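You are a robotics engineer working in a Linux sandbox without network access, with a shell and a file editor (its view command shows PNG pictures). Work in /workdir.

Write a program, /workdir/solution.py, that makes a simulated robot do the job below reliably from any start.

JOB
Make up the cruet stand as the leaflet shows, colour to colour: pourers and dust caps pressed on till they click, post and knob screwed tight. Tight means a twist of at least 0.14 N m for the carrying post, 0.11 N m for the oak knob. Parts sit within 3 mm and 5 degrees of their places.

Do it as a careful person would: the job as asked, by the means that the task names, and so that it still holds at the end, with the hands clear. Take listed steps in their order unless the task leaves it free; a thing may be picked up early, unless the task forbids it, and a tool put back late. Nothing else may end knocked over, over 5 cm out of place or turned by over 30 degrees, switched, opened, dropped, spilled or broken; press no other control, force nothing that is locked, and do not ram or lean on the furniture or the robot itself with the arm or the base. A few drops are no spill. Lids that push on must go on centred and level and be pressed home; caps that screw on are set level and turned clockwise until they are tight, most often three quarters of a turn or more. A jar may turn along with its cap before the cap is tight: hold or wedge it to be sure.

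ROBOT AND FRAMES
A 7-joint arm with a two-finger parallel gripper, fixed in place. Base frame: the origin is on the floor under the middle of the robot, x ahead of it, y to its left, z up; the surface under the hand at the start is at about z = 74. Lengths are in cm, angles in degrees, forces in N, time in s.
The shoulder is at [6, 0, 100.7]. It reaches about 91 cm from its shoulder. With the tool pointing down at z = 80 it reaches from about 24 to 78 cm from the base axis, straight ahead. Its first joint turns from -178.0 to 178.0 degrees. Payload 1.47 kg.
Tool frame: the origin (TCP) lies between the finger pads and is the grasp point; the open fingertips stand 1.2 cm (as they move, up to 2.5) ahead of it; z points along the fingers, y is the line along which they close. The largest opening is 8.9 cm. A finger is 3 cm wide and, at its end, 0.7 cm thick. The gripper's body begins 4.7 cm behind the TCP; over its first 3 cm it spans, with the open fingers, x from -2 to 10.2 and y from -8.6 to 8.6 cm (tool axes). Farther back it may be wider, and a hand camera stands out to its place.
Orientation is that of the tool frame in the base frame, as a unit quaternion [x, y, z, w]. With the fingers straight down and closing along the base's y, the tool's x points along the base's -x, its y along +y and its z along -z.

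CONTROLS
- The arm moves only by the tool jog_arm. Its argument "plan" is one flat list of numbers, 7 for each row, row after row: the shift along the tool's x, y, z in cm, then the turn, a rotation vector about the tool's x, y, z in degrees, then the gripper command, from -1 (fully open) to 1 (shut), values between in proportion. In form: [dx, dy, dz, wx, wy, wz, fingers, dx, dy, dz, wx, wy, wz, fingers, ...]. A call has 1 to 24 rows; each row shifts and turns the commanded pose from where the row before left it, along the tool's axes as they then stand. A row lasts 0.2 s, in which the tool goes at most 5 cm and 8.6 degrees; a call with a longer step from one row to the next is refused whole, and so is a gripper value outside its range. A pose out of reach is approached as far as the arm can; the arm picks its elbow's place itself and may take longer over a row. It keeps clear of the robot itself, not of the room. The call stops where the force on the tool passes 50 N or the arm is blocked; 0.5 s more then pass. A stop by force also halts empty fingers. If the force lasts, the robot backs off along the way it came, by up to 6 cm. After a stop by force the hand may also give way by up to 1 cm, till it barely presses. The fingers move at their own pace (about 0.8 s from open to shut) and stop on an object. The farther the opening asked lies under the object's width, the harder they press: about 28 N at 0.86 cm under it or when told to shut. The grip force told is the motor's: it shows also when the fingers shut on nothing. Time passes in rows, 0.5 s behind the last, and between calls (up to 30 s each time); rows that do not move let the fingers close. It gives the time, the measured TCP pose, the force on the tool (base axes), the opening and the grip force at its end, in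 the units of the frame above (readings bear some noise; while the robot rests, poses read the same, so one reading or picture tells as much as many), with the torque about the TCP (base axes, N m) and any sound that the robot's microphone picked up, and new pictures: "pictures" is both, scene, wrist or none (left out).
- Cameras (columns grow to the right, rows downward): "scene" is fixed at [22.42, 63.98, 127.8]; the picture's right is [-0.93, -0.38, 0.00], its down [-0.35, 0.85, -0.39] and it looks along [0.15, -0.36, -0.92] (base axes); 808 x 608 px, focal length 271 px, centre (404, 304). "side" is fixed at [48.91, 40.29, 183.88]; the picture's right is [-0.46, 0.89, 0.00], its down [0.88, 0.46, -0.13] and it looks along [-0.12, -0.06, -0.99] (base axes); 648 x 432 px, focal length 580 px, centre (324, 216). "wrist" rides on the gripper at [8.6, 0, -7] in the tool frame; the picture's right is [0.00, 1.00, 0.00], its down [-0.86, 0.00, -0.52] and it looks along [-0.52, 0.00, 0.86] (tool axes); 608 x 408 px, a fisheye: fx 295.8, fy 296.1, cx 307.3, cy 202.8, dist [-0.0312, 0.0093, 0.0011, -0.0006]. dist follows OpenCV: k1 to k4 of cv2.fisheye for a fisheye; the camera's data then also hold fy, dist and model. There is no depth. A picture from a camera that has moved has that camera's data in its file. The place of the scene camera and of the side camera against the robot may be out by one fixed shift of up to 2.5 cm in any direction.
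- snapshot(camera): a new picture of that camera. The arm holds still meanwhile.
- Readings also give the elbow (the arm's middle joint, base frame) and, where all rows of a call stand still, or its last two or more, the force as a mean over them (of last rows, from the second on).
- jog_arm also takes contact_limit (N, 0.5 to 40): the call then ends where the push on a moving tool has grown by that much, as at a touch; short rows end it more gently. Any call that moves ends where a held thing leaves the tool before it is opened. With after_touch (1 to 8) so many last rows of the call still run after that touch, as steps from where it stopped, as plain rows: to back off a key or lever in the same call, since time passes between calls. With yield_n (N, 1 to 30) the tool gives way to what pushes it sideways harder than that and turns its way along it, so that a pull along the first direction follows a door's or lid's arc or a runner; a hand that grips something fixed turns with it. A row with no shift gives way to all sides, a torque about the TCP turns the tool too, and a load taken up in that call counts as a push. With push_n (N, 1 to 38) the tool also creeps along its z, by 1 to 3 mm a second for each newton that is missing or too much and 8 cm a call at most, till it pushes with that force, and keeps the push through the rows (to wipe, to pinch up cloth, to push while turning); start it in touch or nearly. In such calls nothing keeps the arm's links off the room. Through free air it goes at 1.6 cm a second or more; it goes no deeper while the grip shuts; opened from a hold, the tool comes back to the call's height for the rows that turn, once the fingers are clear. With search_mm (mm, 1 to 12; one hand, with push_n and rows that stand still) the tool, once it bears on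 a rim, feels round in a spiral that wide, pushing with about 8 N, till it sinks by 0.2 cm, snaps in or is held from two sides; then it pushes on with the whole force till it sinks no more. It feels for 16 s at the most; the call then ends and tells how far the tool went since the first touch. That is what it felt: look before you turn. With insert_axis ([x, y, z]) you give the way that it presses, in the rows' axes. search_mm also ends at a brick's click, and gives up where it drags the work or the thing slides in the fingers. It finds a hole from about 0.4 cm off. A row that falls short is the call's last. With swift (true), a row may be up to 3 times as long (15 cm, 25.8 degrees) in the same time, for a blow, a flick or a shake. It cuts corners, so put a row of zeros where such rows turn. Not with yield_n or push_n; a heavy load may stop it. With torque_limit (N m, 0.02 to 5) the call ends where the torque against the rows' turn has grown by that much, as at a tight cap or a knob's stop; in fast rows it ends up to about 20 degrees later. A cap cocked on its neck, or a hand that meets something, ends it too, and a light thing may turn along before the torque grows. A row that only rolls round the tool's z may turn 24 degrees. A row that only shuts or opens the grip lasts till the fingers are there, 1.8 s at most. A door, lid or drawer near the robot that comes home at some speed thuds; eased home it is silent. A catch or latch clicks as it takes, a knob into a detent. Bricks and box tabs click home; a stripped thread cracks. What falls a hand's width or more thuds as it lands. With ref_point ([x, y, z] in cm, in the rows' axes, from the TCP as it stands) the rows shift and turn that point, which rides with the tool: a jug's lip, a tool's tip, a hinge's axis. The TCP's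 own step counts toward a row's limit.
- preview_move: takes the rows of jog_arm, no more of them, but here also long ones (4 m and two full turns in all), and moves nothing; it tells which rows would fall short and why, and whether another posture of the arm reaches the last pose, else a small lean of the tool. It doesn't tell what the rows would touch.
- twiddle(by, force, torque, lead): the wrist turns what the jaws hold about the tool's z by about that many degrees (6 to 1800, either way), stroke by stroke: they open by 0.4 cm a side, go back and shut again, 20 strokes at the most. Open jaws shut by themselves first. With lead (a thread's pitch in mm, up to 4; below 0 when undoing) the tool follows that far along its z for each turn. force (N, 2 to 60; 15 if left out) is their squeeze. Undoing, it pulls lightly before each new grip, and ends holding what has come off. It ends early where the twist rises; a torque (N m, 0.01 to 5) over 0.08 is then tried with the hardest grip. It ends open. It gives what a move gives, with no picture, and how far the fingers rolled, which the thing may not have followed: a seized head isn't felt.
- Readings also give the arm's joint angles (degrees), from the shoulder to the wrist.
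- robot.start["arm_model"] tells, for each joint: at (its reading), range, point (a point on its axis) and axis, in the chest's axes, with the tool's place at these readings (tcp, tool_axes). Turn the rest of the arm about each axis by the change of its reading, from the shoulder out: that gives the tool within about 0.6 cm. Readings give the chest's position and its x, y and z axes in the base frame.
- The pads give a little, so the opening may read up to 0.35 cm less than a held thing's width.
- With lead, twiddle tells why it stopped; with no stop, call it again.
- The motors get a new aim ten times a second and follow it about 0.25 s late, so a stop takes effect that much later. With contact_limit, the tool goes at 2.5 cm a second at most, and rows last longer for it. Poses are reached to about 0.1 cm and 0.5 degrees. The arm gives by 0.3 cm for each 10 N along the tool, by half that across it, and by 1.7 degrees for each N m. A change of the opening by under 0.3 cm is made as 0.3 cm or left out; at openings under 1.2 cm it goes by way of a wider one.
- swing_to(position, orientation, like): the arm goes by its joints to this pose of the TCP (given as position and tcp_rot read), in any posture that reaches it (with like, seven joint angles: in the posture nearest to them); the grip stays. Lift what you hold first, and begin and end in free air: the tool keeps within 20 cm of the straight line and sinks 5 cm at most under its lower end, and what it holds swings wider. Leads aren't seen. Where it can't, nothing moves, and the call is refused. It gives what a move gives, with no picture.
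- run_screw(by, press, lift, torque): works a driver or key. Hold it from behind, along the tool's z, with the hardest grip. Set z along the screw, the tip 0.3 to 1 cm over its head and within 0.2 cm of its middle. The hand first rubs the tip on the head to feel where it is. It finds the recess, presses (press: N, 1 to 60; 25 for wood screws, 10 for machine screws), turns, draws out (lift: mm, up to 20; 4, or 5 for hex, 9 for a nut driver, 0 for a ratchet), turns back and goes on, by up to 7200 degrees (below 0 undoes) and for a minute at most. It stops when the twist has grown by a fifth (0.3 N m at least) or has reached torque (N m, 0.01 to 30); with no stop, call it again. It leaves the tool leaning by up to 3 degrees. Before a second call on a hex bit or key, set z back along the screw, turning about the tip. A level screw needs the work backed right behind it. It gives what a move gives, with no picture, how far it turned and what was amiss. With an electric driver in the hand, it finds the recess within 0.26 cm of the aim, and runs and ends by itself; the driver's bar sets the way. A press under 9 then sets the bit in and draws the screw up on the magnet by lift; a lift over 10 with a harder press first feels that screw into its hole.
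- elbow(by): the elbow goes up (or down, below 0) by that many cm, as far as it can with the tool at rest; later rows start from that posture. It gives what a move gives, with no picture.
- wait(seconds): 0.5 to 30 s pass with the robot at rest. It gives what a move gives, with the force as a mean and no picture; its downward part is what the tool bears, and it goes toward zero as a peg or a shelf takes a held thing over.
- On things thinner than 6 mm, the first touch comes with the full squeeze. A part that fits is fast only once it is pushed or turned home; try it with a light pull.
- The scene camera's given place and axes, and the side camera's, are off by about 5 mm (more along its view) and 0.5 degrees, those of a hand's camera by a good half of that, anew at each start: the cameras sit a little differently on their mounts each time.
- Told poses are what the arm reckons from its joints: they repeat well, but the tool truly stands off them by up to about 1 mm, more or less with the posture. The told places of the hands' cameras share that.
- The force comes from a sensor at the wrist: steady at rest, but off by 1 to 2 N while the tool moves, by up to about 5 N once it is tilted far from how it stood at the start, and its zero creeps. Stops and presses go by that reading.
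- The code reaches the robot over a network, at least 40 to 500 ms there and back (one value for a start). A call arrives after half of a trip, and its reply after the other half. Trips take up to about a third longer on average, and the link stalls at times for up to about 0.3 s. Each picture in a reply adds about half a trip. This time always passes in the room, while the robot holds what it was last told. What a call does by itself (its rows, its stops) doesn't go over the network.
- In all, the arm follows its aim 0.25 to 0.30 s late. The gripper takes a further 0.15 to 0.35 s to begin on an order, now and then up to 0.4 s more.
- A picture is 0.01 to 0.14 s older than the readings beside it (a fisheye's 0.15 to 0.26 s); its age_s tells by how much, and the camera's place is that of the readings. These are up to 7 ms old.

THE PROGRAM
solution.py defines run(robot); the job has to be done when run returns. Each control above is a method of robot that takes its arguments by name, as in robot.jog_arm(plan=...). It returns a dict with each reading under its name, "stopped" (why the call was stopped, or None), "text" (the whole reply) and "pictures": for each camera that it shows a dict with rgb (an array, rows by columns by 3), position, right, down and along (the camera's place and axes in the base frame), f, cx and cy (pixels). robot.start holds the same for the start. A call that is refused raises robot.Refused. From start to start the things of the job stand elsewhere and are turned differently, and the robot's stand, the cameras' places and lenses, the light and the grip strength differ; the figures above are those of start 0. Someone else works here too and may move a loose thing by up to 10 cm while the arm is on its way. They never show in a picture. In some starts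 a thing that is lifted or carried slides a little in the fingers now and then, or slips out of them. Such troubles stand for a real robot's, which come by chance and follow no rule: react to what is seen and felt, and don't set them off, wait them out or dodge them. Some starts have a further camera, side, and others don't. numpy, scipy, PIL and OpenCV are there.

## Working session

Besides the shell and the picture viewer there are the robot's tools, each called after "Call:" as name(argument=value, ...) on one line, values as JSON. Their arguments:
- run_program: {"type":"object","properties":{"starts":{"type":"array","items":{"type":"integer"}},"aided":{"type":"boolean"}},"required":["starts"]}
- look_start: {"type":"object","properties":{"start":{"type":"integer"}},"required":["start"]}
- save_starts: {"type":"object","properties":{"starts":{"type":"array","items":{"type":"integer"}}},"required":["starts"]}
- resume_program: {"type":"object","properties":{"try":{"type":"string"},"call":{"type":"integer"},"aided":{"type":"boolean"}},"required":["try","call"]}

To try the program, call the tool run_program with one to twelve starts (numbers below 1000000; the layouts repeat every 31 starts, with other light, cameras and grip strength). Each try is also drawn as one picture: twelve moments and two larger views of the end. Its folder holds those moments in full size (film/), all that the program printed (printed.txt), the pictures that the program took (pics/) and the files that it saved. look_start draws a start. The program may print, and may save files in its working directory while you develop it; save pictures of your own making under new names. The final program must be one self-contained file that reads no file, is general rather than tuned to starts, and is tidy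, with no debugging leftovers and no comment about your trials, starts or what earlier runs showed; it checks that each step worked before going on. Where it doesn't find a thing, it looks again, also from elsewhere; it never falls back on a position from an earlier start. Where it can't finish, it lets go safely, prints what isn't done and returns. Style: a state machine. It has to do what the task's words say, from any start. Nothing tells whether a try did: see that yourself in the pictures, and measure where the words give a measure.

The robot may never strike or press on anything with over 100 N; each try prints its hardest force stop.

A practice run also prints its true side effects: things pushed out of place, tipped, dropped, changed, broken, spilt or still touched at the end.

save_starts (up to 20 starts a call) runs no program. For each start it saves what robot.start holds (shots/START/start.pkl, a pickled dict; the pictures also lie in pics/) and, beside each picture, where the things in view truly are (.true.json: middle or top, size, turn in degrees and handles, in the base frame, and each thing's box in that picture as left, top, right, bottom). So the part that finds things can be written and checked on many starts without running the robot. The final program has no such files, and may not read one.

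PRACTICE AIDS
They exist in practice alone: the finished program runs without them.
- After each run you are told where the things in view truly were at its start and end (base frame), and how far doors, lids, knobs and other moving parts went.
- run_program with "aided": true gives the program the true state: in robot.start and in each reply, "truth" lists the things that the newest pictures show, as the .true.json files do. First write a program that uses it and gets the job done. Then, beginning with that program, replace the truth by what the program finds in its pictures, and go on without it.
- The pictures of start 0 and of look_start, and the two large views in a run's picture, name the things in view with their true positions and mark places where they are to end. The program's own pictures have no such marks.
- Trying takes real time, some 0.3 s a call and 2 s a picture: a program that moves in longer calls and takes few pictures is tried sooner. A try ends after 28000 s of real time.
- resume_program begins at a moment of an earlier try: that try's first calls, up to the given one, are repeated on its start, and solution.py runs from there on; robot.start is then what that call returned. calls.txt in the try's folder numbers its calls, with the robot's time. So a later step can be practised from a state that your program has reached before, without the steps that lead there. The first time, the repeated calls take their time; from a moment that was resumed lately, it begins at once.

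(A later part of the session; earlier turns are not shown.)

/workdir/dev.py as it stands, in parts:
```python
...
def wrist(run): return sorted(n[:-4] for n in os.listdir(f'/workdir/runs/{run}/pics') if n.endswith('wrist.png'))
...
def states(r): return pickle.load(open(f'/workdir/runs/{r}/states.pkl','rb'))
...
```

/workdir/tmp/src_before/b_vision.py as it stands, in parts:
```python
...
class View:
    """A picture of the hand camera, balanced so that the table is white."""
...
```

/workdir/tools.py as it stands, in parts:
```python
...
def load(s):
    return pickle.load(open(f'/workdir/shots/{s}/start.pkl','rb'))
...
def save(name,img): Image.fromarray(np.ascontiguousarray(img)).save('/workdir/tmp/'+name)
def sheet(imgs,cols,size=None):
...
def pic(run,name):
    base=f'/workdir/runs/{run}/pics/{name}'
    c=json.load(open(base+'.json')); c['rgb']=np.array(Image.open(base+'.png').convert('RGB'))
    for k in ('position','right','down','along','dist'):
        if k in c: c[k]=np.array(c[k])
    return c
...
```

```bash
cd /workdir && grep -h "take>carry post\|take>carry cruet" runs/041_start8[45]/log.txt | cut -c1-140; ./p - <<'E'
from dev import *
ims=[]
for r in ('038_start63','038_start67'):
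    L=[l for l in open(f'runs/{r}/log.txt') if 'slipped>' in l]; print(L[0][:150])
    S=[s for s in states(r) if s['next']=='inspect'][0]; foot=S['parts'][S['part']]['foot']
    W=wrist(r); 
    def tcp(n):
        c=json.load(open(f'/workdir/runs/{r}/pics/{n}.json')); return np.array(c['position'])
    k=[i for i,n in enumerate(W) if tcp(n)[2]>112 and i>10][0]
    for n in W[k-4:k-1]: ims.append(pic(r,n)['rgb'])
save('a.png',sheet(ims,3,(456,306)))
E
```

```text
t70.5 take>carry post q3 -10 n3 cpu0 w 2.32 g 28.6 F [0.2, -0.4, -1.4] foot [42.44 57.48 77.78] err [-0.14  0.12  0.02] tilt 0
t210.9 take>carry cruet (green) q3 4 n3 cpu0 w 2.24 g 27.6 F [0.4, -0.4, -3.0] foot [ 5.32 34.05 76.04] err [-0.11 -0.06 -0.04] tilt 0
t244.5 take>carry cruet (yellow) q3 77 n6 cpu0 w 2.28 g 27.7 F [0.1, -0.3, -3.2] foot [-20.09  45.6   76.01] err [-0.1  -0.1  -0.01] tilt 0
t272.9 take>carry cruet (blue) q3 72 n3 cpu0 w 2.28 g 28.1 F [0.0, -0.1, -2.7] foot [-18.52  57.27  75.99] err [-0.17 -0.06  0.01] tilt 0
t299.6 take>carry cruet (red) q3 114 n3 cpu0 w 2.28 g 27.6 F [-0.1, -0.2, -2.8] foot [-6.8  31.41 76.02] err [-0.03  0.02 -0.02] tilt 1
t70.6 take>carry post q3 -15 n4 cpu0 w 2.2 g 27.9 F [0.3, -0.4, -2.0] foot [70.65 18.54 77.77] err [0.16 0.04 0.03] tilt 0
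t207.9 take>carry cruet (red) q3 31 n3 cpu0 w 2.28 g 27.8 F [-0.2, -0.1, -3.1] foot [24.56 51.95 76.  ] err [ 0.05 -0.05 -0.  ] tilt 0
t229.7 take>carry cruet (green) q3 37 n4 cpu0 w 2.28 g 27.7 F [0.6, 0.0, -3.3] foot [ 9.72 56.13 76.04] err [ 0.01 -0.12 -0.04] tilt 1
t256.6 take>carry cruet (blue) q3 25 n3 cpu0 w 2.28 g 28.0 F [0.0, 0.0, -3.0] foot [34.27 61.05 76.02] err [-0.1  -0.03 -0.02] tilt 1
t282.9 take>carry cruet (yellow) q3 22 n3 cpu0 w 2.24 g 28.1 F [0.3, 0.2, -3.2] foot [39.6  55.63 76.  ] err [-0.08 -0.13  0.  ] tilt 0
t292.7 slipped>inspect cruet (green) q3 81 n7 cpu0 foot [-2.24 52.94 74.  ] err [-9.56  0.46 -4.5 ] tilt 90 !!

t693.7 slipped>inspect cruet (yellow) q3 126 n7 cpu0 foot [-1.72 36.1  74.  ] err [10.22 -0.2  -4.5 ] tilt 90 !!
```

View /workdir/tmp/a.png

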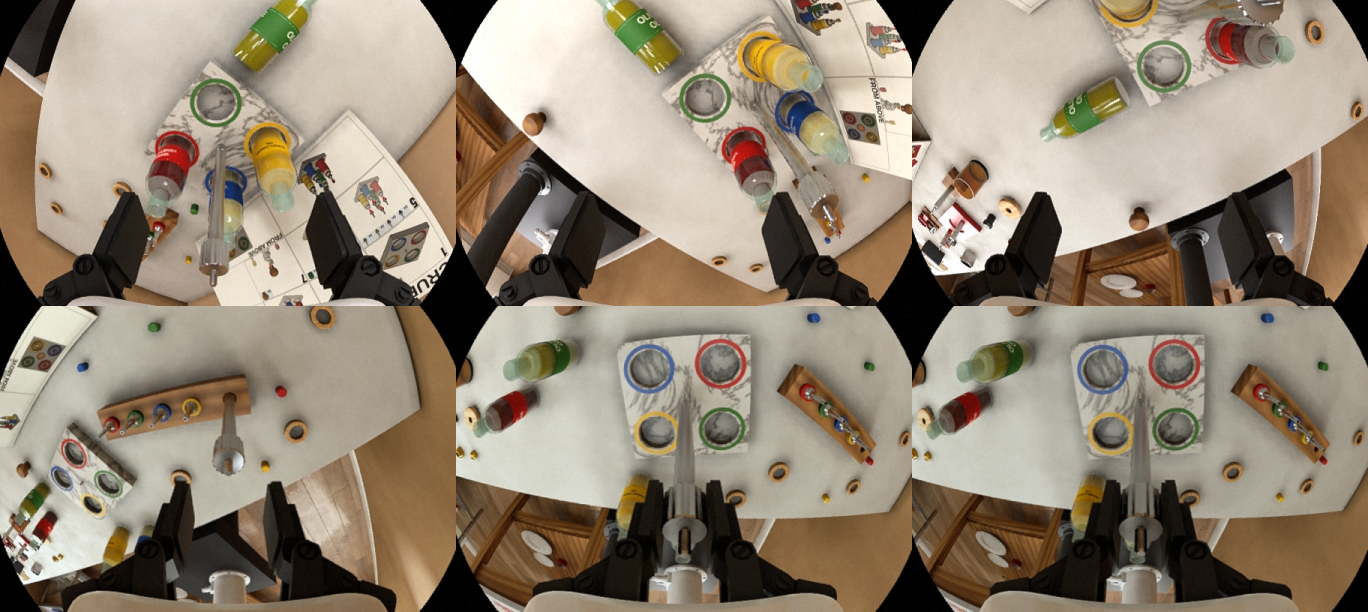

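```bash
cd /workdir && rm -rf tmp/src_v2 && cp -r src tmp/src_v2 && grep -n "kind is\|kind in\|\.kind is not\|kind not in\|Part(" src/*.py | cut -c1-175; ./p - <<'E'
from dev import *
r='042_start98'
ims=[]
for n,c in (('036_wrist',(265,170)),('037_wrist',(220,185)),('039_wrist',(315,235))):
    v=View(pic(r,n)); im=np.clip(v.rgb*200,0,255).astype(np.uint8)
    d=np.dstack([np.clip((1-v.rgb.min(2))*255,0,255).astype(np.uint8)]*3)
    for x in (im,d): ims.append(cv2.resize(x[c[1]-95:c[1]+95,c[0]-95:c[0]+95],(380,380),interpolation=cv2.INTER_CUBIC))
save('a.png',sheet(ims[::2]+ims[1::2],3))
E
```

```text
src/c_parts.py:87:        return "wood" if self.kind in (COLLAR, KNOB) else self.colour
src/c_parts.py:199:    if seen.kind is CAP and seen.astray:
src/e_table.py:12:        self.parts = [Part(POST), *(Part(kind, colour) for kind in (CRUET, COLLAR, POURER, CAP) for colour in COLOURS),
src/e_table.py:13:                      Part(KNOB)]
src/e_table.py:16:        return next(p for p in self.parts if p.kind is kind and p.colour == colour)
src/e_table.py:20:        return [p for p in self.parts if p.kind in kinds and not p.fitted and p is not self.held]
src/e_table.py:111:        pourers = [p for p in inside if p.kind is POURER]
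src/e_table.py:141:        doubles = [p.foot for p in self.waiting(COLLAR) if p.foot is not None and part.kind is KNOB]
src/e_table.py:179:        for kind in (CRUET, POURER, POST, COLLAR, KNOB, CAP):
src/g_grip.py:170:        if part.racked or part.kind is CRUET:
src/g_grip.py:180:            starts = shifted(poses, -2.0 * (part.kind is POURER) * unit(steps[-1]))
src/h_job.py:108:        pitches = [self.grip.pitch] if self.table.held and self.part.kind is CRUET else [0, 30]
src/h_job.py:153:        guide = below[-1] if below[-1].kind is POURER else below[0]
src/h_job.py:154:        if guide.kind is not POST:
src/h_job.py:248:        if views and placed and part.kind in (CRUET, COLLAR) and self.sits(views):
src/h_job.py:253:        if seen and (gap(part.waist, expected.waist) > 0.8 or part.kind is not table.due()):
src/h_job.py:267:            if self.part.foot is None and (self.part.kind is due or self.tries[self.part, "find it"] < 2):
src/h_job.py:282:        view = self.look_from(self.vantage(pose, part.foot + 6 * UP) if part.kind is CRUET else pose)
src/h_job.py:441:        part.fitted = part.kind not in (CRUET, COLLAR) or self.sits([view])
```

View /workdir/tmp/a.png

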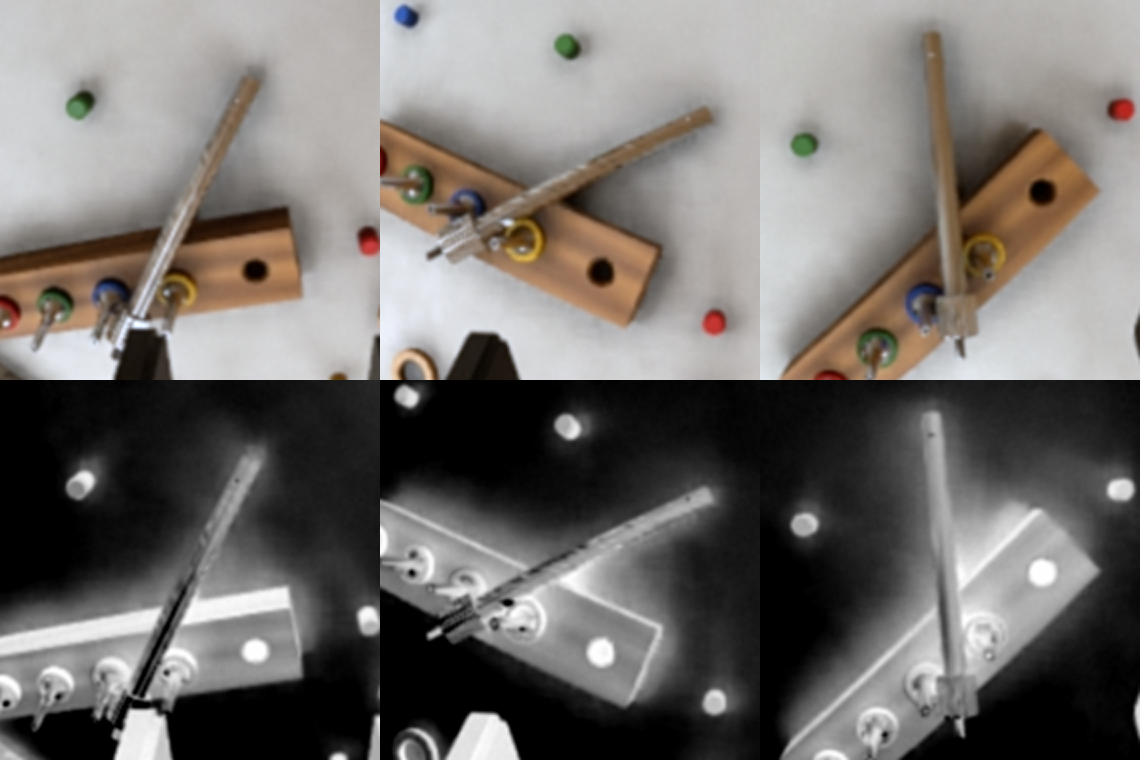

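```bash
cd /workdir && ls && md5sum solution.py tmp/final_v1.py && ls runs 2>/dev/null | tail -5; ls -d */ | head -50; cat build.sh; wc -l src/*
```

```text
bias.py
build.sh
cal.py
dbg.py
dev.py
dims.py
drops.py
ed.py
exp1.py
exp_drop.py
fix0.npy
fix3.npy
fixes.pkl
held.py
hook_drop.py
hook_slip.py
leaf.py
lib0.py
maps.pkl
mkfix.py
offline.py
p
pics
resume.py
runs
s.sh
shots
sm.py
solution.py
src
src_v1
st2.py
start0
stats.py
t1.py
t2.py
t3.py
t4.py
tmp
tools.py
555f46992ce825d558247c5a7cb6688c  solution.py
d262f021da3c4be9f642f2580d227434  tmp/final_v1.py
042_start96
042_start97
042_start98
042_start99
043_start98
pics/
runs/
shots/
src/
src_v1/
start0/
tmp/
#!/bin/bash
cd /workdir; cat src/[a-z]_*.py $1 > solution.py; python -c "import ast;ast.parse(open('/workdir/solution.py').read())"; wc -l solution.py
   74 src/a_head.py
  198 src/b_vision.py
  265 src/c_parts.py
  146 src/d_room.py
  203 src/e_table.py
  117 src/f_arm.py
  194 src/g_grip.py
  488 src/h_job.py
 1685 total
```

```bash
cd /workdir && cp tmp/final_v1.py solution.py && cat src/a_head.py src/b_vision.py src/c_parts.py
```

```text
"""Makes up the cruet stand in the leaflet's order: post, cruets, collars, pourers, dust caps, knob.

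The job is a state machine (class Job). After survey, each part goes through

    choose -> approach -> take -> carry -> insert -> (press or screw) -> check

Where a step doesn't work out, search, inspect, drag, park, push and slipped lead back into
that round. finish lets go of what is held and takes the hand clear.
"""
import itertools
import math
from collections import Counter
from contextlib import suppress
from dataclasses import dataclass, replace

import cv2
import numpy as np
from scipy.ndimage import center_of_mass
from scipy.spatial.transform import Rotation

# Lengths are in cm, angles in degrees unless a name says otherwise.
TABLE = 74.0
UP = np.array([0.0, 0.0, 1.0])
COLOURS = ("blue", "red", "yellow", "green")


class Trouble(Exception):
    """The job can't go on."""


class Stuck(Trouble):
    """The arm didn't get to a pose."""


class Slipped(Exception):
    """The part is no longer in the fingers as it was taken."""


def unit(v):
    return v / np.maximum(np.linalg.norm(v, axis=-1, keepdims=True), 1e-9)


def wrap(angle):
    """The same angle between -180 and 180."""
    return (angle + 180.0) % 360.0 - 180.0


def heading(angle):
    """The level direction that has this bearing."""
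    return np.array([math.cos(math.radians(angle)), math.sin(math.radians(angle)), 0.0])


def bearing(v):
    """The angle of a direction from the x axis, as seen from above."""
    return math.degrees(math.atan2(v[1], v[0]))


def turn(vector):
    """The rotation matrix of a rotation vector in degrees."""
    return cv2.Rodrigues(np.radians(np.asarray(vector, float)))[0]


def tipped(tilt, yaw):
    """The axes of something that is tilted from upright towards a bearing."""
    return turn(tilt * heading(yaw + 90))


def at_height(point, z):
    return np.array([point[0], point[1], z], float)


def gap(a, b):
    """The distance between two points as seen from above."""
    return math.hypot(a[0] - b[0], a[1] - b[1])


# ---------------------------------------------------------------- pictures

# Hue at which a tint begins, is full, begins to fade and ends; least saturation.
TINTS = {
    "red": ((-24, -14, 11, 19), 0.38),
    "wood": ((12, 21, 35, 40), 0.26),
    "yellow": ((30, 35, 56, 66), 0.38),
    "green": ((66, 82, 135, 155), 0.24),
    "blue": ((190, 205, 240, 255), 0.28),
}


class View:
    """A picture of the hand camera, balanced so that the table is white."""

    def __init__(self, picture, fix=np.zeros(6)):
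        self.told_axes = np.array([picture[k] for k in ("right", "down", "along")], float).T
        self.told_origin = np.array(picture["position"], float)
        self.focal = np.array([picture["f"], picture.get("fy", picture["f"])], float)
        self.centre = np.array([picture["cx"], picture["cy"]], float)
        self.dist = picture.get("dist") if picture.get("model") == "fisheye" else None
        self.correct(fix)
        rgb = np.asarray(picture["rgb"], np.float32)[..., :3]
        some = rgb[::4, ::4].reshape(-1, 3)
        high, low = some.max(1), some.min(1)
        pale = some[(high > 90) & (high < 252) & (high - low < 0.27 * high)]
        if len(pale) > 200:
            white = np.median(pale[pale.max(1) >= np.percentile(pale.max(1), 30)], axis=0)
        else:
            white = np.full(3, 200, np.float32)
        self.rgb = cv2.GaussianBlur(rgb / white, (0, 0), 0.6)
        hue, self.saturation, self.value = cv2.split(cv2.cvtColor(self.rgb, cv2.COLOR_RGB2HSV))
        self.hue = (hue + 60) % 360 - 60
        self.maps = {}

    def correct(self, fix):
        """Applies the camera's shift and turn on its mount."""
        self.origin = self.told_origin + self.told_axes @ fix[:3]
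        self.axes = self.told_axes @ turn(fix[3:])

    def _bend(self, angle):
        k, s = self.dist, angle * angle
        return 1 + s * (k[0] + s * (k[1] + s * (k[2] + s * k[3])))

    def project(self, points):
        d = (points - self.origin) @ self.axes
        if self.dist is None:
            return self.centre + self.focal * d[..., :2] / np.maximum(d[..., 2:], 1e-3)
        off = np.maximum(np.hypot(d[..., :1], d[..., 1:2]), 1e-9)
        angle = np.minimum(np.arctan2(off, d[..., 2:]), 1.7)
        return self.centre + self.focal * d[..., :2] * angle * self._bend(angle) / off

    def ray(self, pixels):
        flat = (np.asarray(pixels, float) - self.centre) / self.focal
        if self.dist is None:
            return unit(np.concatenate([flat, np.ones_like(flat[..., :1])], -1)) @ self.axes.T
        angle = bent = np.linalg.norm(flat, axis=-1, keepdims=True)
        for _ in range(5):
            angle = bent / self._bend(angle)
        return np.concatenate([unit(flat) * np.sin(angle), np.cos(angle)], -1) @ self.axes.T

    def hit(self, pixels, z):
        """Where the pixels' rays meet the level z; far away for rays that don't."""
        d = self.ray(pixels)
        return self.origin + d * (self.origin[2] - z) / np.maximum(-d[..., 2:], 1e-3)

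    def scale(self, point):
        """Pixels for each cm at a point."""
        return self.focal[0] / np.linalg.norm(point - self.origin)

    def tint(self, name):
        """The saturation of the pixels that have this hue."""
        if name not in self.maps:
            a, b, c, d = TINTS[name][0]
            window = np.clip(np.minimum((self.hue - a) / (b - a), (d - self.hue) / (d - c)), 0, 1)
            self.maps[name] = self.saturation * window * np.clip((self.value - 0.08) / 0.08, 0, 1)
        return self.maps[name]

    @staticmethod
    def read(image, pixels):
        """Values at an array of pixels with two leading axes; NaN outside the picture."""
        pixels = pixels.astype(np.float32)
        return cv2.remap(image, pixels[..., 0], pixels[..., 1], cv2.INTER_LINEAR, borderValue=(math.nan,) * 3)


class Shape:
    """A round part, by its profile of (radius, height) corners, anticlockwise.

    A profile of two corners is a painted band on a larger body.
    """

    def __init__(self, *profile, count=48):
        self.profile = np.array(profile, float)
        self.painted = len(profile) == 2
        self.middle = self.profile[:, 1].mean()
        self.radius = self.profile[:, 0].max()
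        self.around = np.linspace(-math.pi, math.pi, count, endpoint=False)

    def _covered(self, marks, eye):
        """Which marks have the solid itself before or behind them."""
        angle, r, z = marks[:, :3].T
        points = np.stack([r * np.cos(angle), r * np.sin(angle), z], 1)[:, None]
        sight = points + np.arange(-3, 3, 0.2)[:, None] * unit(points - eye)
        radius = np.interp(sight[..., 2], self.profile[:, 1], self.profile[:, 0], 0, 0)
        return np.any(np.hypot(sight[..., 0], sight[..., 1]) < radius - 0.12, 1)

    def outline(self, eye):
        """Points of the outline seen from eye, with their tangents and outward directions."""
        distance, towards = math.hypot(eye[0], eye[1]), math.atan2(eye[1], eye[0])
        corners, marks = self.profile, []
        steps = np.roll(corners, -1, 0) - corners
        along = unit(steps)
        normal = along[:, ::-1] * [1, -1]
        offset = normal[:, 1] * (eye[2] - corners[:, 1]) - normal[:, 0] * corners[:, 0]
        facing = normal[:, :1] * distance * np.cos(self.around) + offset[:, None] > 0
        for i, (r, z) in enumerate(corners):
            if self.painted:
                rim, out = facing[0], -along[i]
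            else:
                rim, out = facing[i] != facing[i - 1], normal[i] + normal[i - 1]
            if r > 0 and (self.painted or np.dot(along[i], normal[i - 1]) < 0):
                marks += [(a, r, z, 1, 0, 0, *out) for a in self.around[rim]]
            if abs(offset[i]) < abs(normal[i, 0]) * distance and not (self.painted and i) and normal[i, 0] > 0:
                edge = math.acos(-offset[i] / (normal[i, 0] * distance))
                length = np.linalg.norm(steps[i]) * math.sin(math.atan2(distance, abs(eye[2] - z)))
                count = round(length / self.radius * len(self.around) / (2 * math.pi))
                for share, a in itertools.product((np.arange(count) + 0.5) / max(count, 1), (edge, -edge)):
                    marks.append((a, *(corners[i] + share * steps[i]), 0, *along[i], *normal[i]))
        m = np.array(marks).reshape(-1, 8)
        if corners[0, 0] == 0:
            m = m[~self._covered(m, np.array([distance, 0, eye[2]]))]
        c, s = np.cos(m[:, 0] + towards), np.sin(m[:, 0] + towards)
        return (np.stack([m[:, 1] * c, m[:, 1] * s, m[:, 2]], 1),
                np.stack([m[:, 4] * c - m[:, 3] * s, m[:, 4] * s + m[:, 3] * c, m[:, 5]], 1),
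                np.stack([m[:, 6] * c, m[:, 6] * s, m[:, 7]], 1))


def find_edges(view, shape, tint, origin, axes, reach):
    """Looks across a shape's outline for where its tint ends.

    Gives the outline's points (in the shape's frame), their normals in the picture,
    the edges found, and for each whether it is a true edge.
    """
    points, tangents, outward = shape.outline((view.origin - origin) @ axes)
    if not len(points):
        return points, np.zeros((0, 2)), np.zeros((0, 2)), np.zeros(0, bool)
    nudged = np.stack([points, points + 0.01 * tangents, points + 0.01 * outward])
    pixels, ahead, beyond = view.project(nudged @ axes.T + origin)
    normals = unit((ahead - pixels)[:, ::-1] * [1, -1])
    normals *= np.where(np.sum(normals * (beyond - pixels), 1) < 0, -1, 1)[:, None]

    def across(image, offsets):
        return view.read(image, pixels[:, None] + offsets[..., None] * normals[:, None])

    offsets = np.arange(-reach - 1, reach + 1.1, 0.5)
    values = across(view.tint(tint), offsets)
    fall = np.nan_to_num(values[:, :-4] - values[:, 4:])
    best = np.argmax(fall * np.exp(-0.5 * (offsets[2:-2] / (1.3 * reach)) ** 2), 1)
    rows, least = np.arange(len(points)), TINTS[tint][1]
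    true = (fall[rows, best] > 0.3 * least) & (values[rows, best] > 0.8 * least)
    # The tint tells which edge it is; the plain colours tell where it lies.
    near = offsets[best + 2, None] + np.arange(-2.5, 3.1, 0.5)
    colours = np.nan_to_num(across(view.rgb, near))
    change = colours[:, 3:] - colours[:, :-3]
    steep = np.einsum("nkc,nc->nk", change, colours[:, 9] - colours[:, 2])
    weight = np.maximum(steep - 0.6 * steep.max(1, keepdims=True), 1e-9)
    shift = np.sum(weight * (near[:, :-3] + 0.75), 1) / weight.sum(1)
    return points, normals, pixels + shift[:, None] * normals, true


def settle(scene, start, spread, reaches=(6, 3, 2)):
    """Fits parameters so that the outlines of scene(parameters) lie on the edges in the pictures.

    scene gives a list of (view, shape, tint, origin, axes); spread tells how far each parameter
    may be from its start. Returns the parameters and, for each outline, the share that was found.
    """
    start, spread = np.array(start, float), np.array(spread, float)
    values, free = start.copy(), np.flatnonzero(spread)

    def misses(trial):
        return [np.sum((view.project(e[0] @ axes.T + origin) - e[2]) * e[1], 1)
                for (view, _, _, origin, axes), e in zip(scene(trial), edges)]

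    for reach in reaches:
        edges = [find_edges(*item, reach) for item in scene(values)]
        true = np.concatenate([e[3] for e in edges])
        miss = np.concatenate(misses(values))
        slope = np.stack([(np.concatenate(misses(values + 0.01 * np.eye(len(values))[i])) - miss) / 0.01
                          for i in free], 1) * spread[free]
        step, drift = np.zeros(len(free)), ((values - start)[free] / spread[free])
        for width in np.geomspace(reach, max(0.5, reach / 5), 5):
            weight = 0.5 * true / (1 + ((miss + slope @ step) / width) ** 2) ** 2
            step = -np.linalg.solve(slope.T * weight @ slope + np.eye(len(free)), slope.T * weight @ miss + drift)
        values[free] += step * spread[free]
    found = [np.sum(e[3] * np.exp(-(m / 1.2) ** 2)) / max(len(m), 1) for m, e in zip(misses(values), edges)]
    return values, np.array(found)


# ---------------------------------------------------------------- the parts

BASE_TOP = TABLE + 2.9
WELLS = {"blue": (4.7, -4.7, 0), "red": (-4.7, -4.7, 0), "yellow": (4.7, 4.7, 0), "green": (-4.7, 4.7, 0)}
RING = Shape((3.39, 0), (2.84, 0))
LEVEL = np.eye(3)
LEAFLET_SLOPE = math.tan(math.radians(30))


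@dataclass(frozen=True)
class Kind:
    """A sort of part. Heights are of its foot, or counted up from its foot."""

    name: str
    rest: float            # where it waits
    entry: float           # where it first meets the stand
    seat: float            # where it ends
    hold: float            # the fingertips when it is gripped upright
    waist: float           # the middle of what is gripped
    width: float           # between the fingers
    body: tuple            # cylinders (radius, top) that cover it
    shape: Shape = None    # its coloured or wooden piece, as far as it shows when it waits
    area: tuple = None     # least and most of that piece that a camera sees, in cm2
    likeness: float = 0    # least share of that piece's outline to believe in it
    whole: Shape = None    # all of that piece
    tilts: tuple = (0,)    # at which it comes to rest after a fall
    torque: float = 0      # N m to screw it home
    lead: float = 0        # of its thread, in mm
    turns: float = 0       # that its thread takes
    clicks: bool = False

    @property
    def length(self):
        return self.body[-1][1]

    @property
    def balls(self):
        """Balls (height, radius) along its axis that cover it."""
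        bottoms = [0] + [top for _, top in self.body]
        return [(height, radius) for (radius, top), bottom in zip(self.body, bottoms)
                for height in np.linspace(min(bottom + radius, top), top, math.ceil((top - bottom) / 2) + 1)]

    def foot_height(self, tilt):
        """Of its foot over what it rests on at this tilt."""
        return {0: 0, 180: self.length}.get(abs(tilt), self.width / 2 - self.waist * math.cos(math.radians(tilt)))


POST = Kind("post", rest=74.5, entry=78.2, seat=76.8, hold=16.5, waist=17.7, width=2.27,
            body=((1.2, 19.0), (0.3, 20.4)), torque=0.2, lead=1.0, turns=4)
CRUET = Kind("cruet", rest=TABLE, entry=76.9, seat=75.2, hold=11.7, waist=12.7, width=2.27,
             body=((2.45, 11.0), (1.3, 13.8)), shape=Shape((2.41, 4.0), (2.42, 7.87)), area=(2, 70), likeness=0.45)
COLLAR = Kind("collar", rest=TABLE, entry=89.0, seat=86.4, hold=0.05, waist=0.6, width=3.94, body=((2.0, 1.1),),
              shape=Shape((1.27, 0.1), (1.97, 0.15), (2.02, 1.1), (1.25, 1.1)), area=(4, 16), likeness=0.6)
POURER = Kind("pourer", rest=75.4, entry=89.0, seat=87.2, hold=1.8, waist=2.35, width=2.6,
              body=((1.3, 3.3), (0.45, 7.2)), shape=Shape((0, 2.0), (1.28, 2.0), (1.28, 2.85), (0, 2.85)),
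              area=(0.8, 9), likeness=0.35, tilts=(0, 90), clicks=True,
              whole=Shape((0, 0), (0.72, 0), (0.87, 0.4), (0.87, 1.8), (1.28, 1.81), (1.28, 2.85), (0, 2.85)))
CAP = Kind("cap", rest=TABLE, entry=94.4, seat=93.0, hold=0.5, waist=0.9, width=1.47, body=((0.75, 1.8),),
           shape=Shape((0, 0), (0.71, 0), (0.74, 1.62), (0.55, 1.82), (0, 1.82), count=32),
           area=(1.1, 4.5), likeness=0.65, tilts=(0, 90, 180), clicks=True)
KNOB = Kind("knob", rest=TABLE, entry=97.2, seat=96.0, hold=1.4, waist=2.87, width=3.82, body=((1.9, 4.33),),
            shape=Shape((0, 0), (1.08, 0), (1.08, 1.4), (1.69, 2.03), (1.92, 2.87), (1.72, 3.78), (0.96, 4.12),
                        (0, 4.33)),
            area=(7, 19), likeness=0.6, tilts=(0, 71, 180), torque=0.16, lead=0.7, turns=6)
RACK = {"red": 0.0, "green": 4.5, "blue": 9.0, "yellow": 13.5, None: 18.8}


@dataclass(eq=False)
class Part:
    """One part; its colour is that of the well it belongs to."""

    kind: Kind
    colour: str = None
    foot: np.ndarray = None
    tilt: float = 0.0
    yaw: float = 0.0       # the bearing towards which it is tilted
    astray: bool = False   # it was dropped or put down, and may rest any way round
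    fitted: bool = False

    def __str__(self):
        return f"{self.kind.name} ({self.colour})" if self.colour else self.kind.name

    @property
    def tint(self):
        return "wood" if self.kind in (COLLAR, KNOB) else self.colour

    @property
    def shape(self):
        return self.kind.whole if self.astray and self.kind.whole else self.kind.shape

    @property
    def lies(self):
        return 45 < abs(self.tilt) < 135

    @property
    def racked(self):
        return self.kind.rest > TABLE and not self.astray

    @property
    def raised(self):
        """Whether it rests in the rack or on the stand rather than on the table."""
        return self.foot[2] - self.kind.foot_height(self.tilt) > TABLE + 0.3

    @property
    def lift(self):
        """How far it has to rise to be clear."""
        return 3.3 if self.raised else 2.0

    @property
    def up(self):
        return tipped(self.tilt, self.yaw)[:, 2]

    @property
    def waist(self):
        return self.foot + self.kind.waist * self.up

    def at(self, foot, tilt=0.0, yaw=0.0):
        """The same part, thought of as being there."""
        return replace(self, foot=foot, tilt=tilt, yaw=yaw)

    def adopt(self, other):
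        self.foot, self.tilt, self.yaw = other.foot, other.tilt, other.yaw

    def item(self, view):
        """Its outline in a view, as settle takes it."""
        return view, self.shape, self.tint, self.foot, tipped(self.tilt, self.yaw)

    def blocks(self):
        """The obstacles that cover it."""
        if not self.tilt:
            return [block(self.foot, radius, self.foot[2] + top) for radius, top in self.kind.body]
        centres = [(self.foot + height * self.up, radius) for height, radius in self.kind.balls]
        return [block(centre, radius, centre[2] + radius) for centre, radius in centres]


def plan_grid(x, y, z):
    """A grid of points at the level z."""
    return np.stack([*np.meshgrid(x, y, indexing="ij"), np.full((len(x), len(y)), z)], -1)


def spot_base(view):
    """Looks for the four coloured rings; gives x, y and turn of the base, or None."""
    grid = plan_grid(np.arange(-60, 90, 0.4), np.arange(-75, 90, 0.4), BASE_TOP)
    pixels = view.project(grid)
    radius = np.hypot(*np.mgrid[-13:14, -13:14]) * 0.4
    ring, beside = abs(radius - 3.1) < 0.45, (abs(radius - 3.1) > 0.9) & (radius < 5.2)
    kernel = np.float32(ring / ring.sum() - beside / beside.sum())
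    likeness = {}
    for colour in COLOURS:
        tinted = np.clip(np.nan_to_num(view.read(view.tint(colour), pixels)) / TINTS[colour][1] * 2 - 0.7, 0, 1)
        likeness[colour] = np.clip(cv2.dilate(cv2.filter2D(tinted, -1, kernel), np.ones((3, 3))), 0, None) ** 0.5
    best, found = 0.47, None
    for yaw in range(-180, 180, 5):
        score = sum(np.roll(likeness[c], -np.round(turn(yaw * UP) @ WELLS[c] / 0.4).astype(int)[:2], (0, 1))
                    for c in COLOURS) / 4
        if score.max() > best:
            best, found = score.max(), np.array([*grid[np.unravel_index(score.argmax(), score.shape)][:2], yaw])
    return found


def rings(view, base):
    """The outlines of the base's coloured rings in a view, as settle takes them."""
    return [(view, RING, c, at_height(base, BASE_TOP) + turn(base[2] * UP) @ WELLS[c], LEVEL) for c in COLOURS]


def calibrate(views, base):
    """Finds the base and how the camera sits on its mount, from several views of the rings."""
    def scene(values):
        for view in views:
            view.correct(values[3:])
        return [item for view in views for item in rings(view, values[:3])]

    values, found = settle(scene, [*base, 0, 0, 0, 0, 0, 0], [1, 1, 3, 0.3, 0.3, 0.6, 0.3, 0.3, 0.3], (9, 6, 4, 2, 2))
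    return values[:3], values[3:], found


def shows_right_end(cap, view):
    """From 1, where the end of a cap that faces the camera is open or shut as it should be, to -1."""
    axes = tipped(cap.tilt, cap.yaw)
    facing = unit(view.origin - cap.waist) @ axes[:, 2]
    ring = np.array([heading(angle) for angle in range(0, 360, 45)])
    points = cap.foot + (np.array([0.15 * ring, 0.6 * ring]) + (facing > 0) * cap.kind.length * UP) @ axes.T
    middle, rim = view.read(view.value, view.project(points)).mean(1)
    shut = np.clip(np.nan_to_num(middle / max(rim, 0.01), nan=0.75) / 0.2 - 3.75, -1, 1)
    return shut * np.clip(3 * facing, -1, 1)


def locate(guess, views, spread=0.5, rise=0.0):
    """Fits a part near where it is thought to be; gives it as seen, and the share of its outline in each view."""
    def posed(p):
        return guess.at(p[:3] - guess.kind.waist * tipped(guess.tilt, p[3])[:, 2], guess.tilt, p[3])

    reach = min(max(spread * max(view.scale(guess.foot) for view in views), 3), 10)
    values, found = settle(lambda p: [*map(posed(p).item, views)], [*guess.waist, guess.yaw],
                           [spread, spread, rise, 15 * guess.lies], (reach, 0.6 * reach, 2))
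    seen = posed(values)
    if seen.kind is CAP and seen.astray:
        found *= [0.85 + 0.2 * shows_right_end(seen, view) for view in views]
    return seen, found


def agreement(part, views):
    """How well the two best views show a part here, though each may see it a little aside."""
    fits = [locate(part, [view], 0.2) for view in views]
    return np.mean(sorted(found[0] * math.exp(-gap(seen.waist, part.waist) ** 2) for seen, found in fits)[-2:])


def blobs(part, view):
    """The middle and the area, in pixels, of each patch that has this part's tint."""
    tint = view.tint(part.tint)
    count, labels, boxes, _ = cv2.connectedComponentsWithStats(np.uint8(tint > TINTS[part.tint][1]))
    for label in range(1, count):
        left, top, width, height, area = boxes[label]
        if 12 <= area <= 25000:
            window = np.s_[top:top + height, left:left + width]
            weight = np.float32(labels[window] == label)
            if part.shape.painted:
                weight = np.maximum(weight * tint[window] - 0.8 * np.percentile(tint[window][weight > 0], 95), 0)
            yield np.array(center_of_mass(weight))[::-1] + (left, top), area


def spot(part, view, plausible):
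    """All ways in which the picture seems to show this part, as pairs of the part seen and how well it fits."""
    kind, shape, sightings = part.kind, part.shape, []
    stances = list(itertools.product((TABLE, BASE_TOP), kind.tilts)) if part.astray else [(kind.rest, 0)]
    for (pixel, area), (floor, tilt) in itertools.product(blobs(part, view), stances):
        middle = view.hit(pixel, floor + kind.foot_height(tilt) + shape.middle * math.cos(math.radians(tilt)))
        if shape.painted:
            middle = middle + 0.8 * shape.radius * unit(at_height(middle - view.origin, 0))
        if kind.area[0] < area / view.scale(middle) ** 2 < kind.area[1] and plausible(middle, floor):
            guesses = [part.at(middle - shape.middle * tipped(tilt, yaw)[:, 2], tilt, yaw)
                       for yaw in range(0, 360, 30 if 0 < tilt < 180 else 360)]
            fits = [locate(guess, [view], 0.5 * shape.radius) for guess in guesses]
            sightings += sorted(((seen, found[0]) for seen, found in fits), key=lambda fit: fit[1])[-2:]
    return sightings


def spot_leaflet(views, base):
    """Finds the leaning leaflet by the layout of its print; gives its foot's middle and its bearing."""
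    def patches(*boxes):
        return np.array([(aside + a * wide, height + b * high) for aside, height, wide, high in boxes
                         for a in (-1, 0, 1) for b in (-1, 0, 1)])

    printed = patches((-10, 4.5, 2.7, 2.4), (-10, 4.5, 1.5, 1.5), (10, 4, 1.7, 0.9),
                      (15.3, 19.3, 2.5, 0.8), (-5, 19.3, 1.7, 1))
    blank = patches(*[(aside, 4.4, 2.6, 2.3) for aside in (-16.8, -3.3, 3.4, 16.8)], (-15, 12, 3, 2))
    aside, height = np.vstack([printed, blank]).T
    weights = np.concatenate([np.full(len(printed), 1.0), np.full(len(blank), -1.0)])
    inks = [cv2.GaussianBlur(np.clip((0.65 - view.rgb.min(2)) / 0.25, 0, 1) - 0.5, (0, 0), 2) for view in views]
    best = np.array([bearing(base), 26.0, 0.0])
    for spans, steps in (((60, 19, 32), (4, 1.5, 1.5)), ((4, 2, 2), (1, 0.4, 0.4))):
        angles, depths, shifts = (middle + np.arange(-span, span + 0.1, step)
                                  for middle, span, step in zip(best, spans, steps))
        trials, scores = np.array(list(itertools.product(depths, shifts))), []
        for angle in angles:
            out, left = heading(angle), heading(angle + 90)
            sheet = aside[:, None] * left + height[:, None] * (UP + LEAFLET_SLOPE * out)
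            points = at_height(base, TABLE) + (trials @ [out, left])[:, None] + sheet
            inked = sum(np.nan_to_num(view.read(ink, view.project(points))) for view, ink in zip(views, inks))
            scores.append(inked @ weights)
        i, j = np.unravel_index(np.argmax(scores), np.shape(scores))
        best = np.array([angles[i], *trials[j]])
    return at_height(base, TABLE) + best[1:] @ [heading(best[0]), heading(best[0] + 90)], best[0]
```

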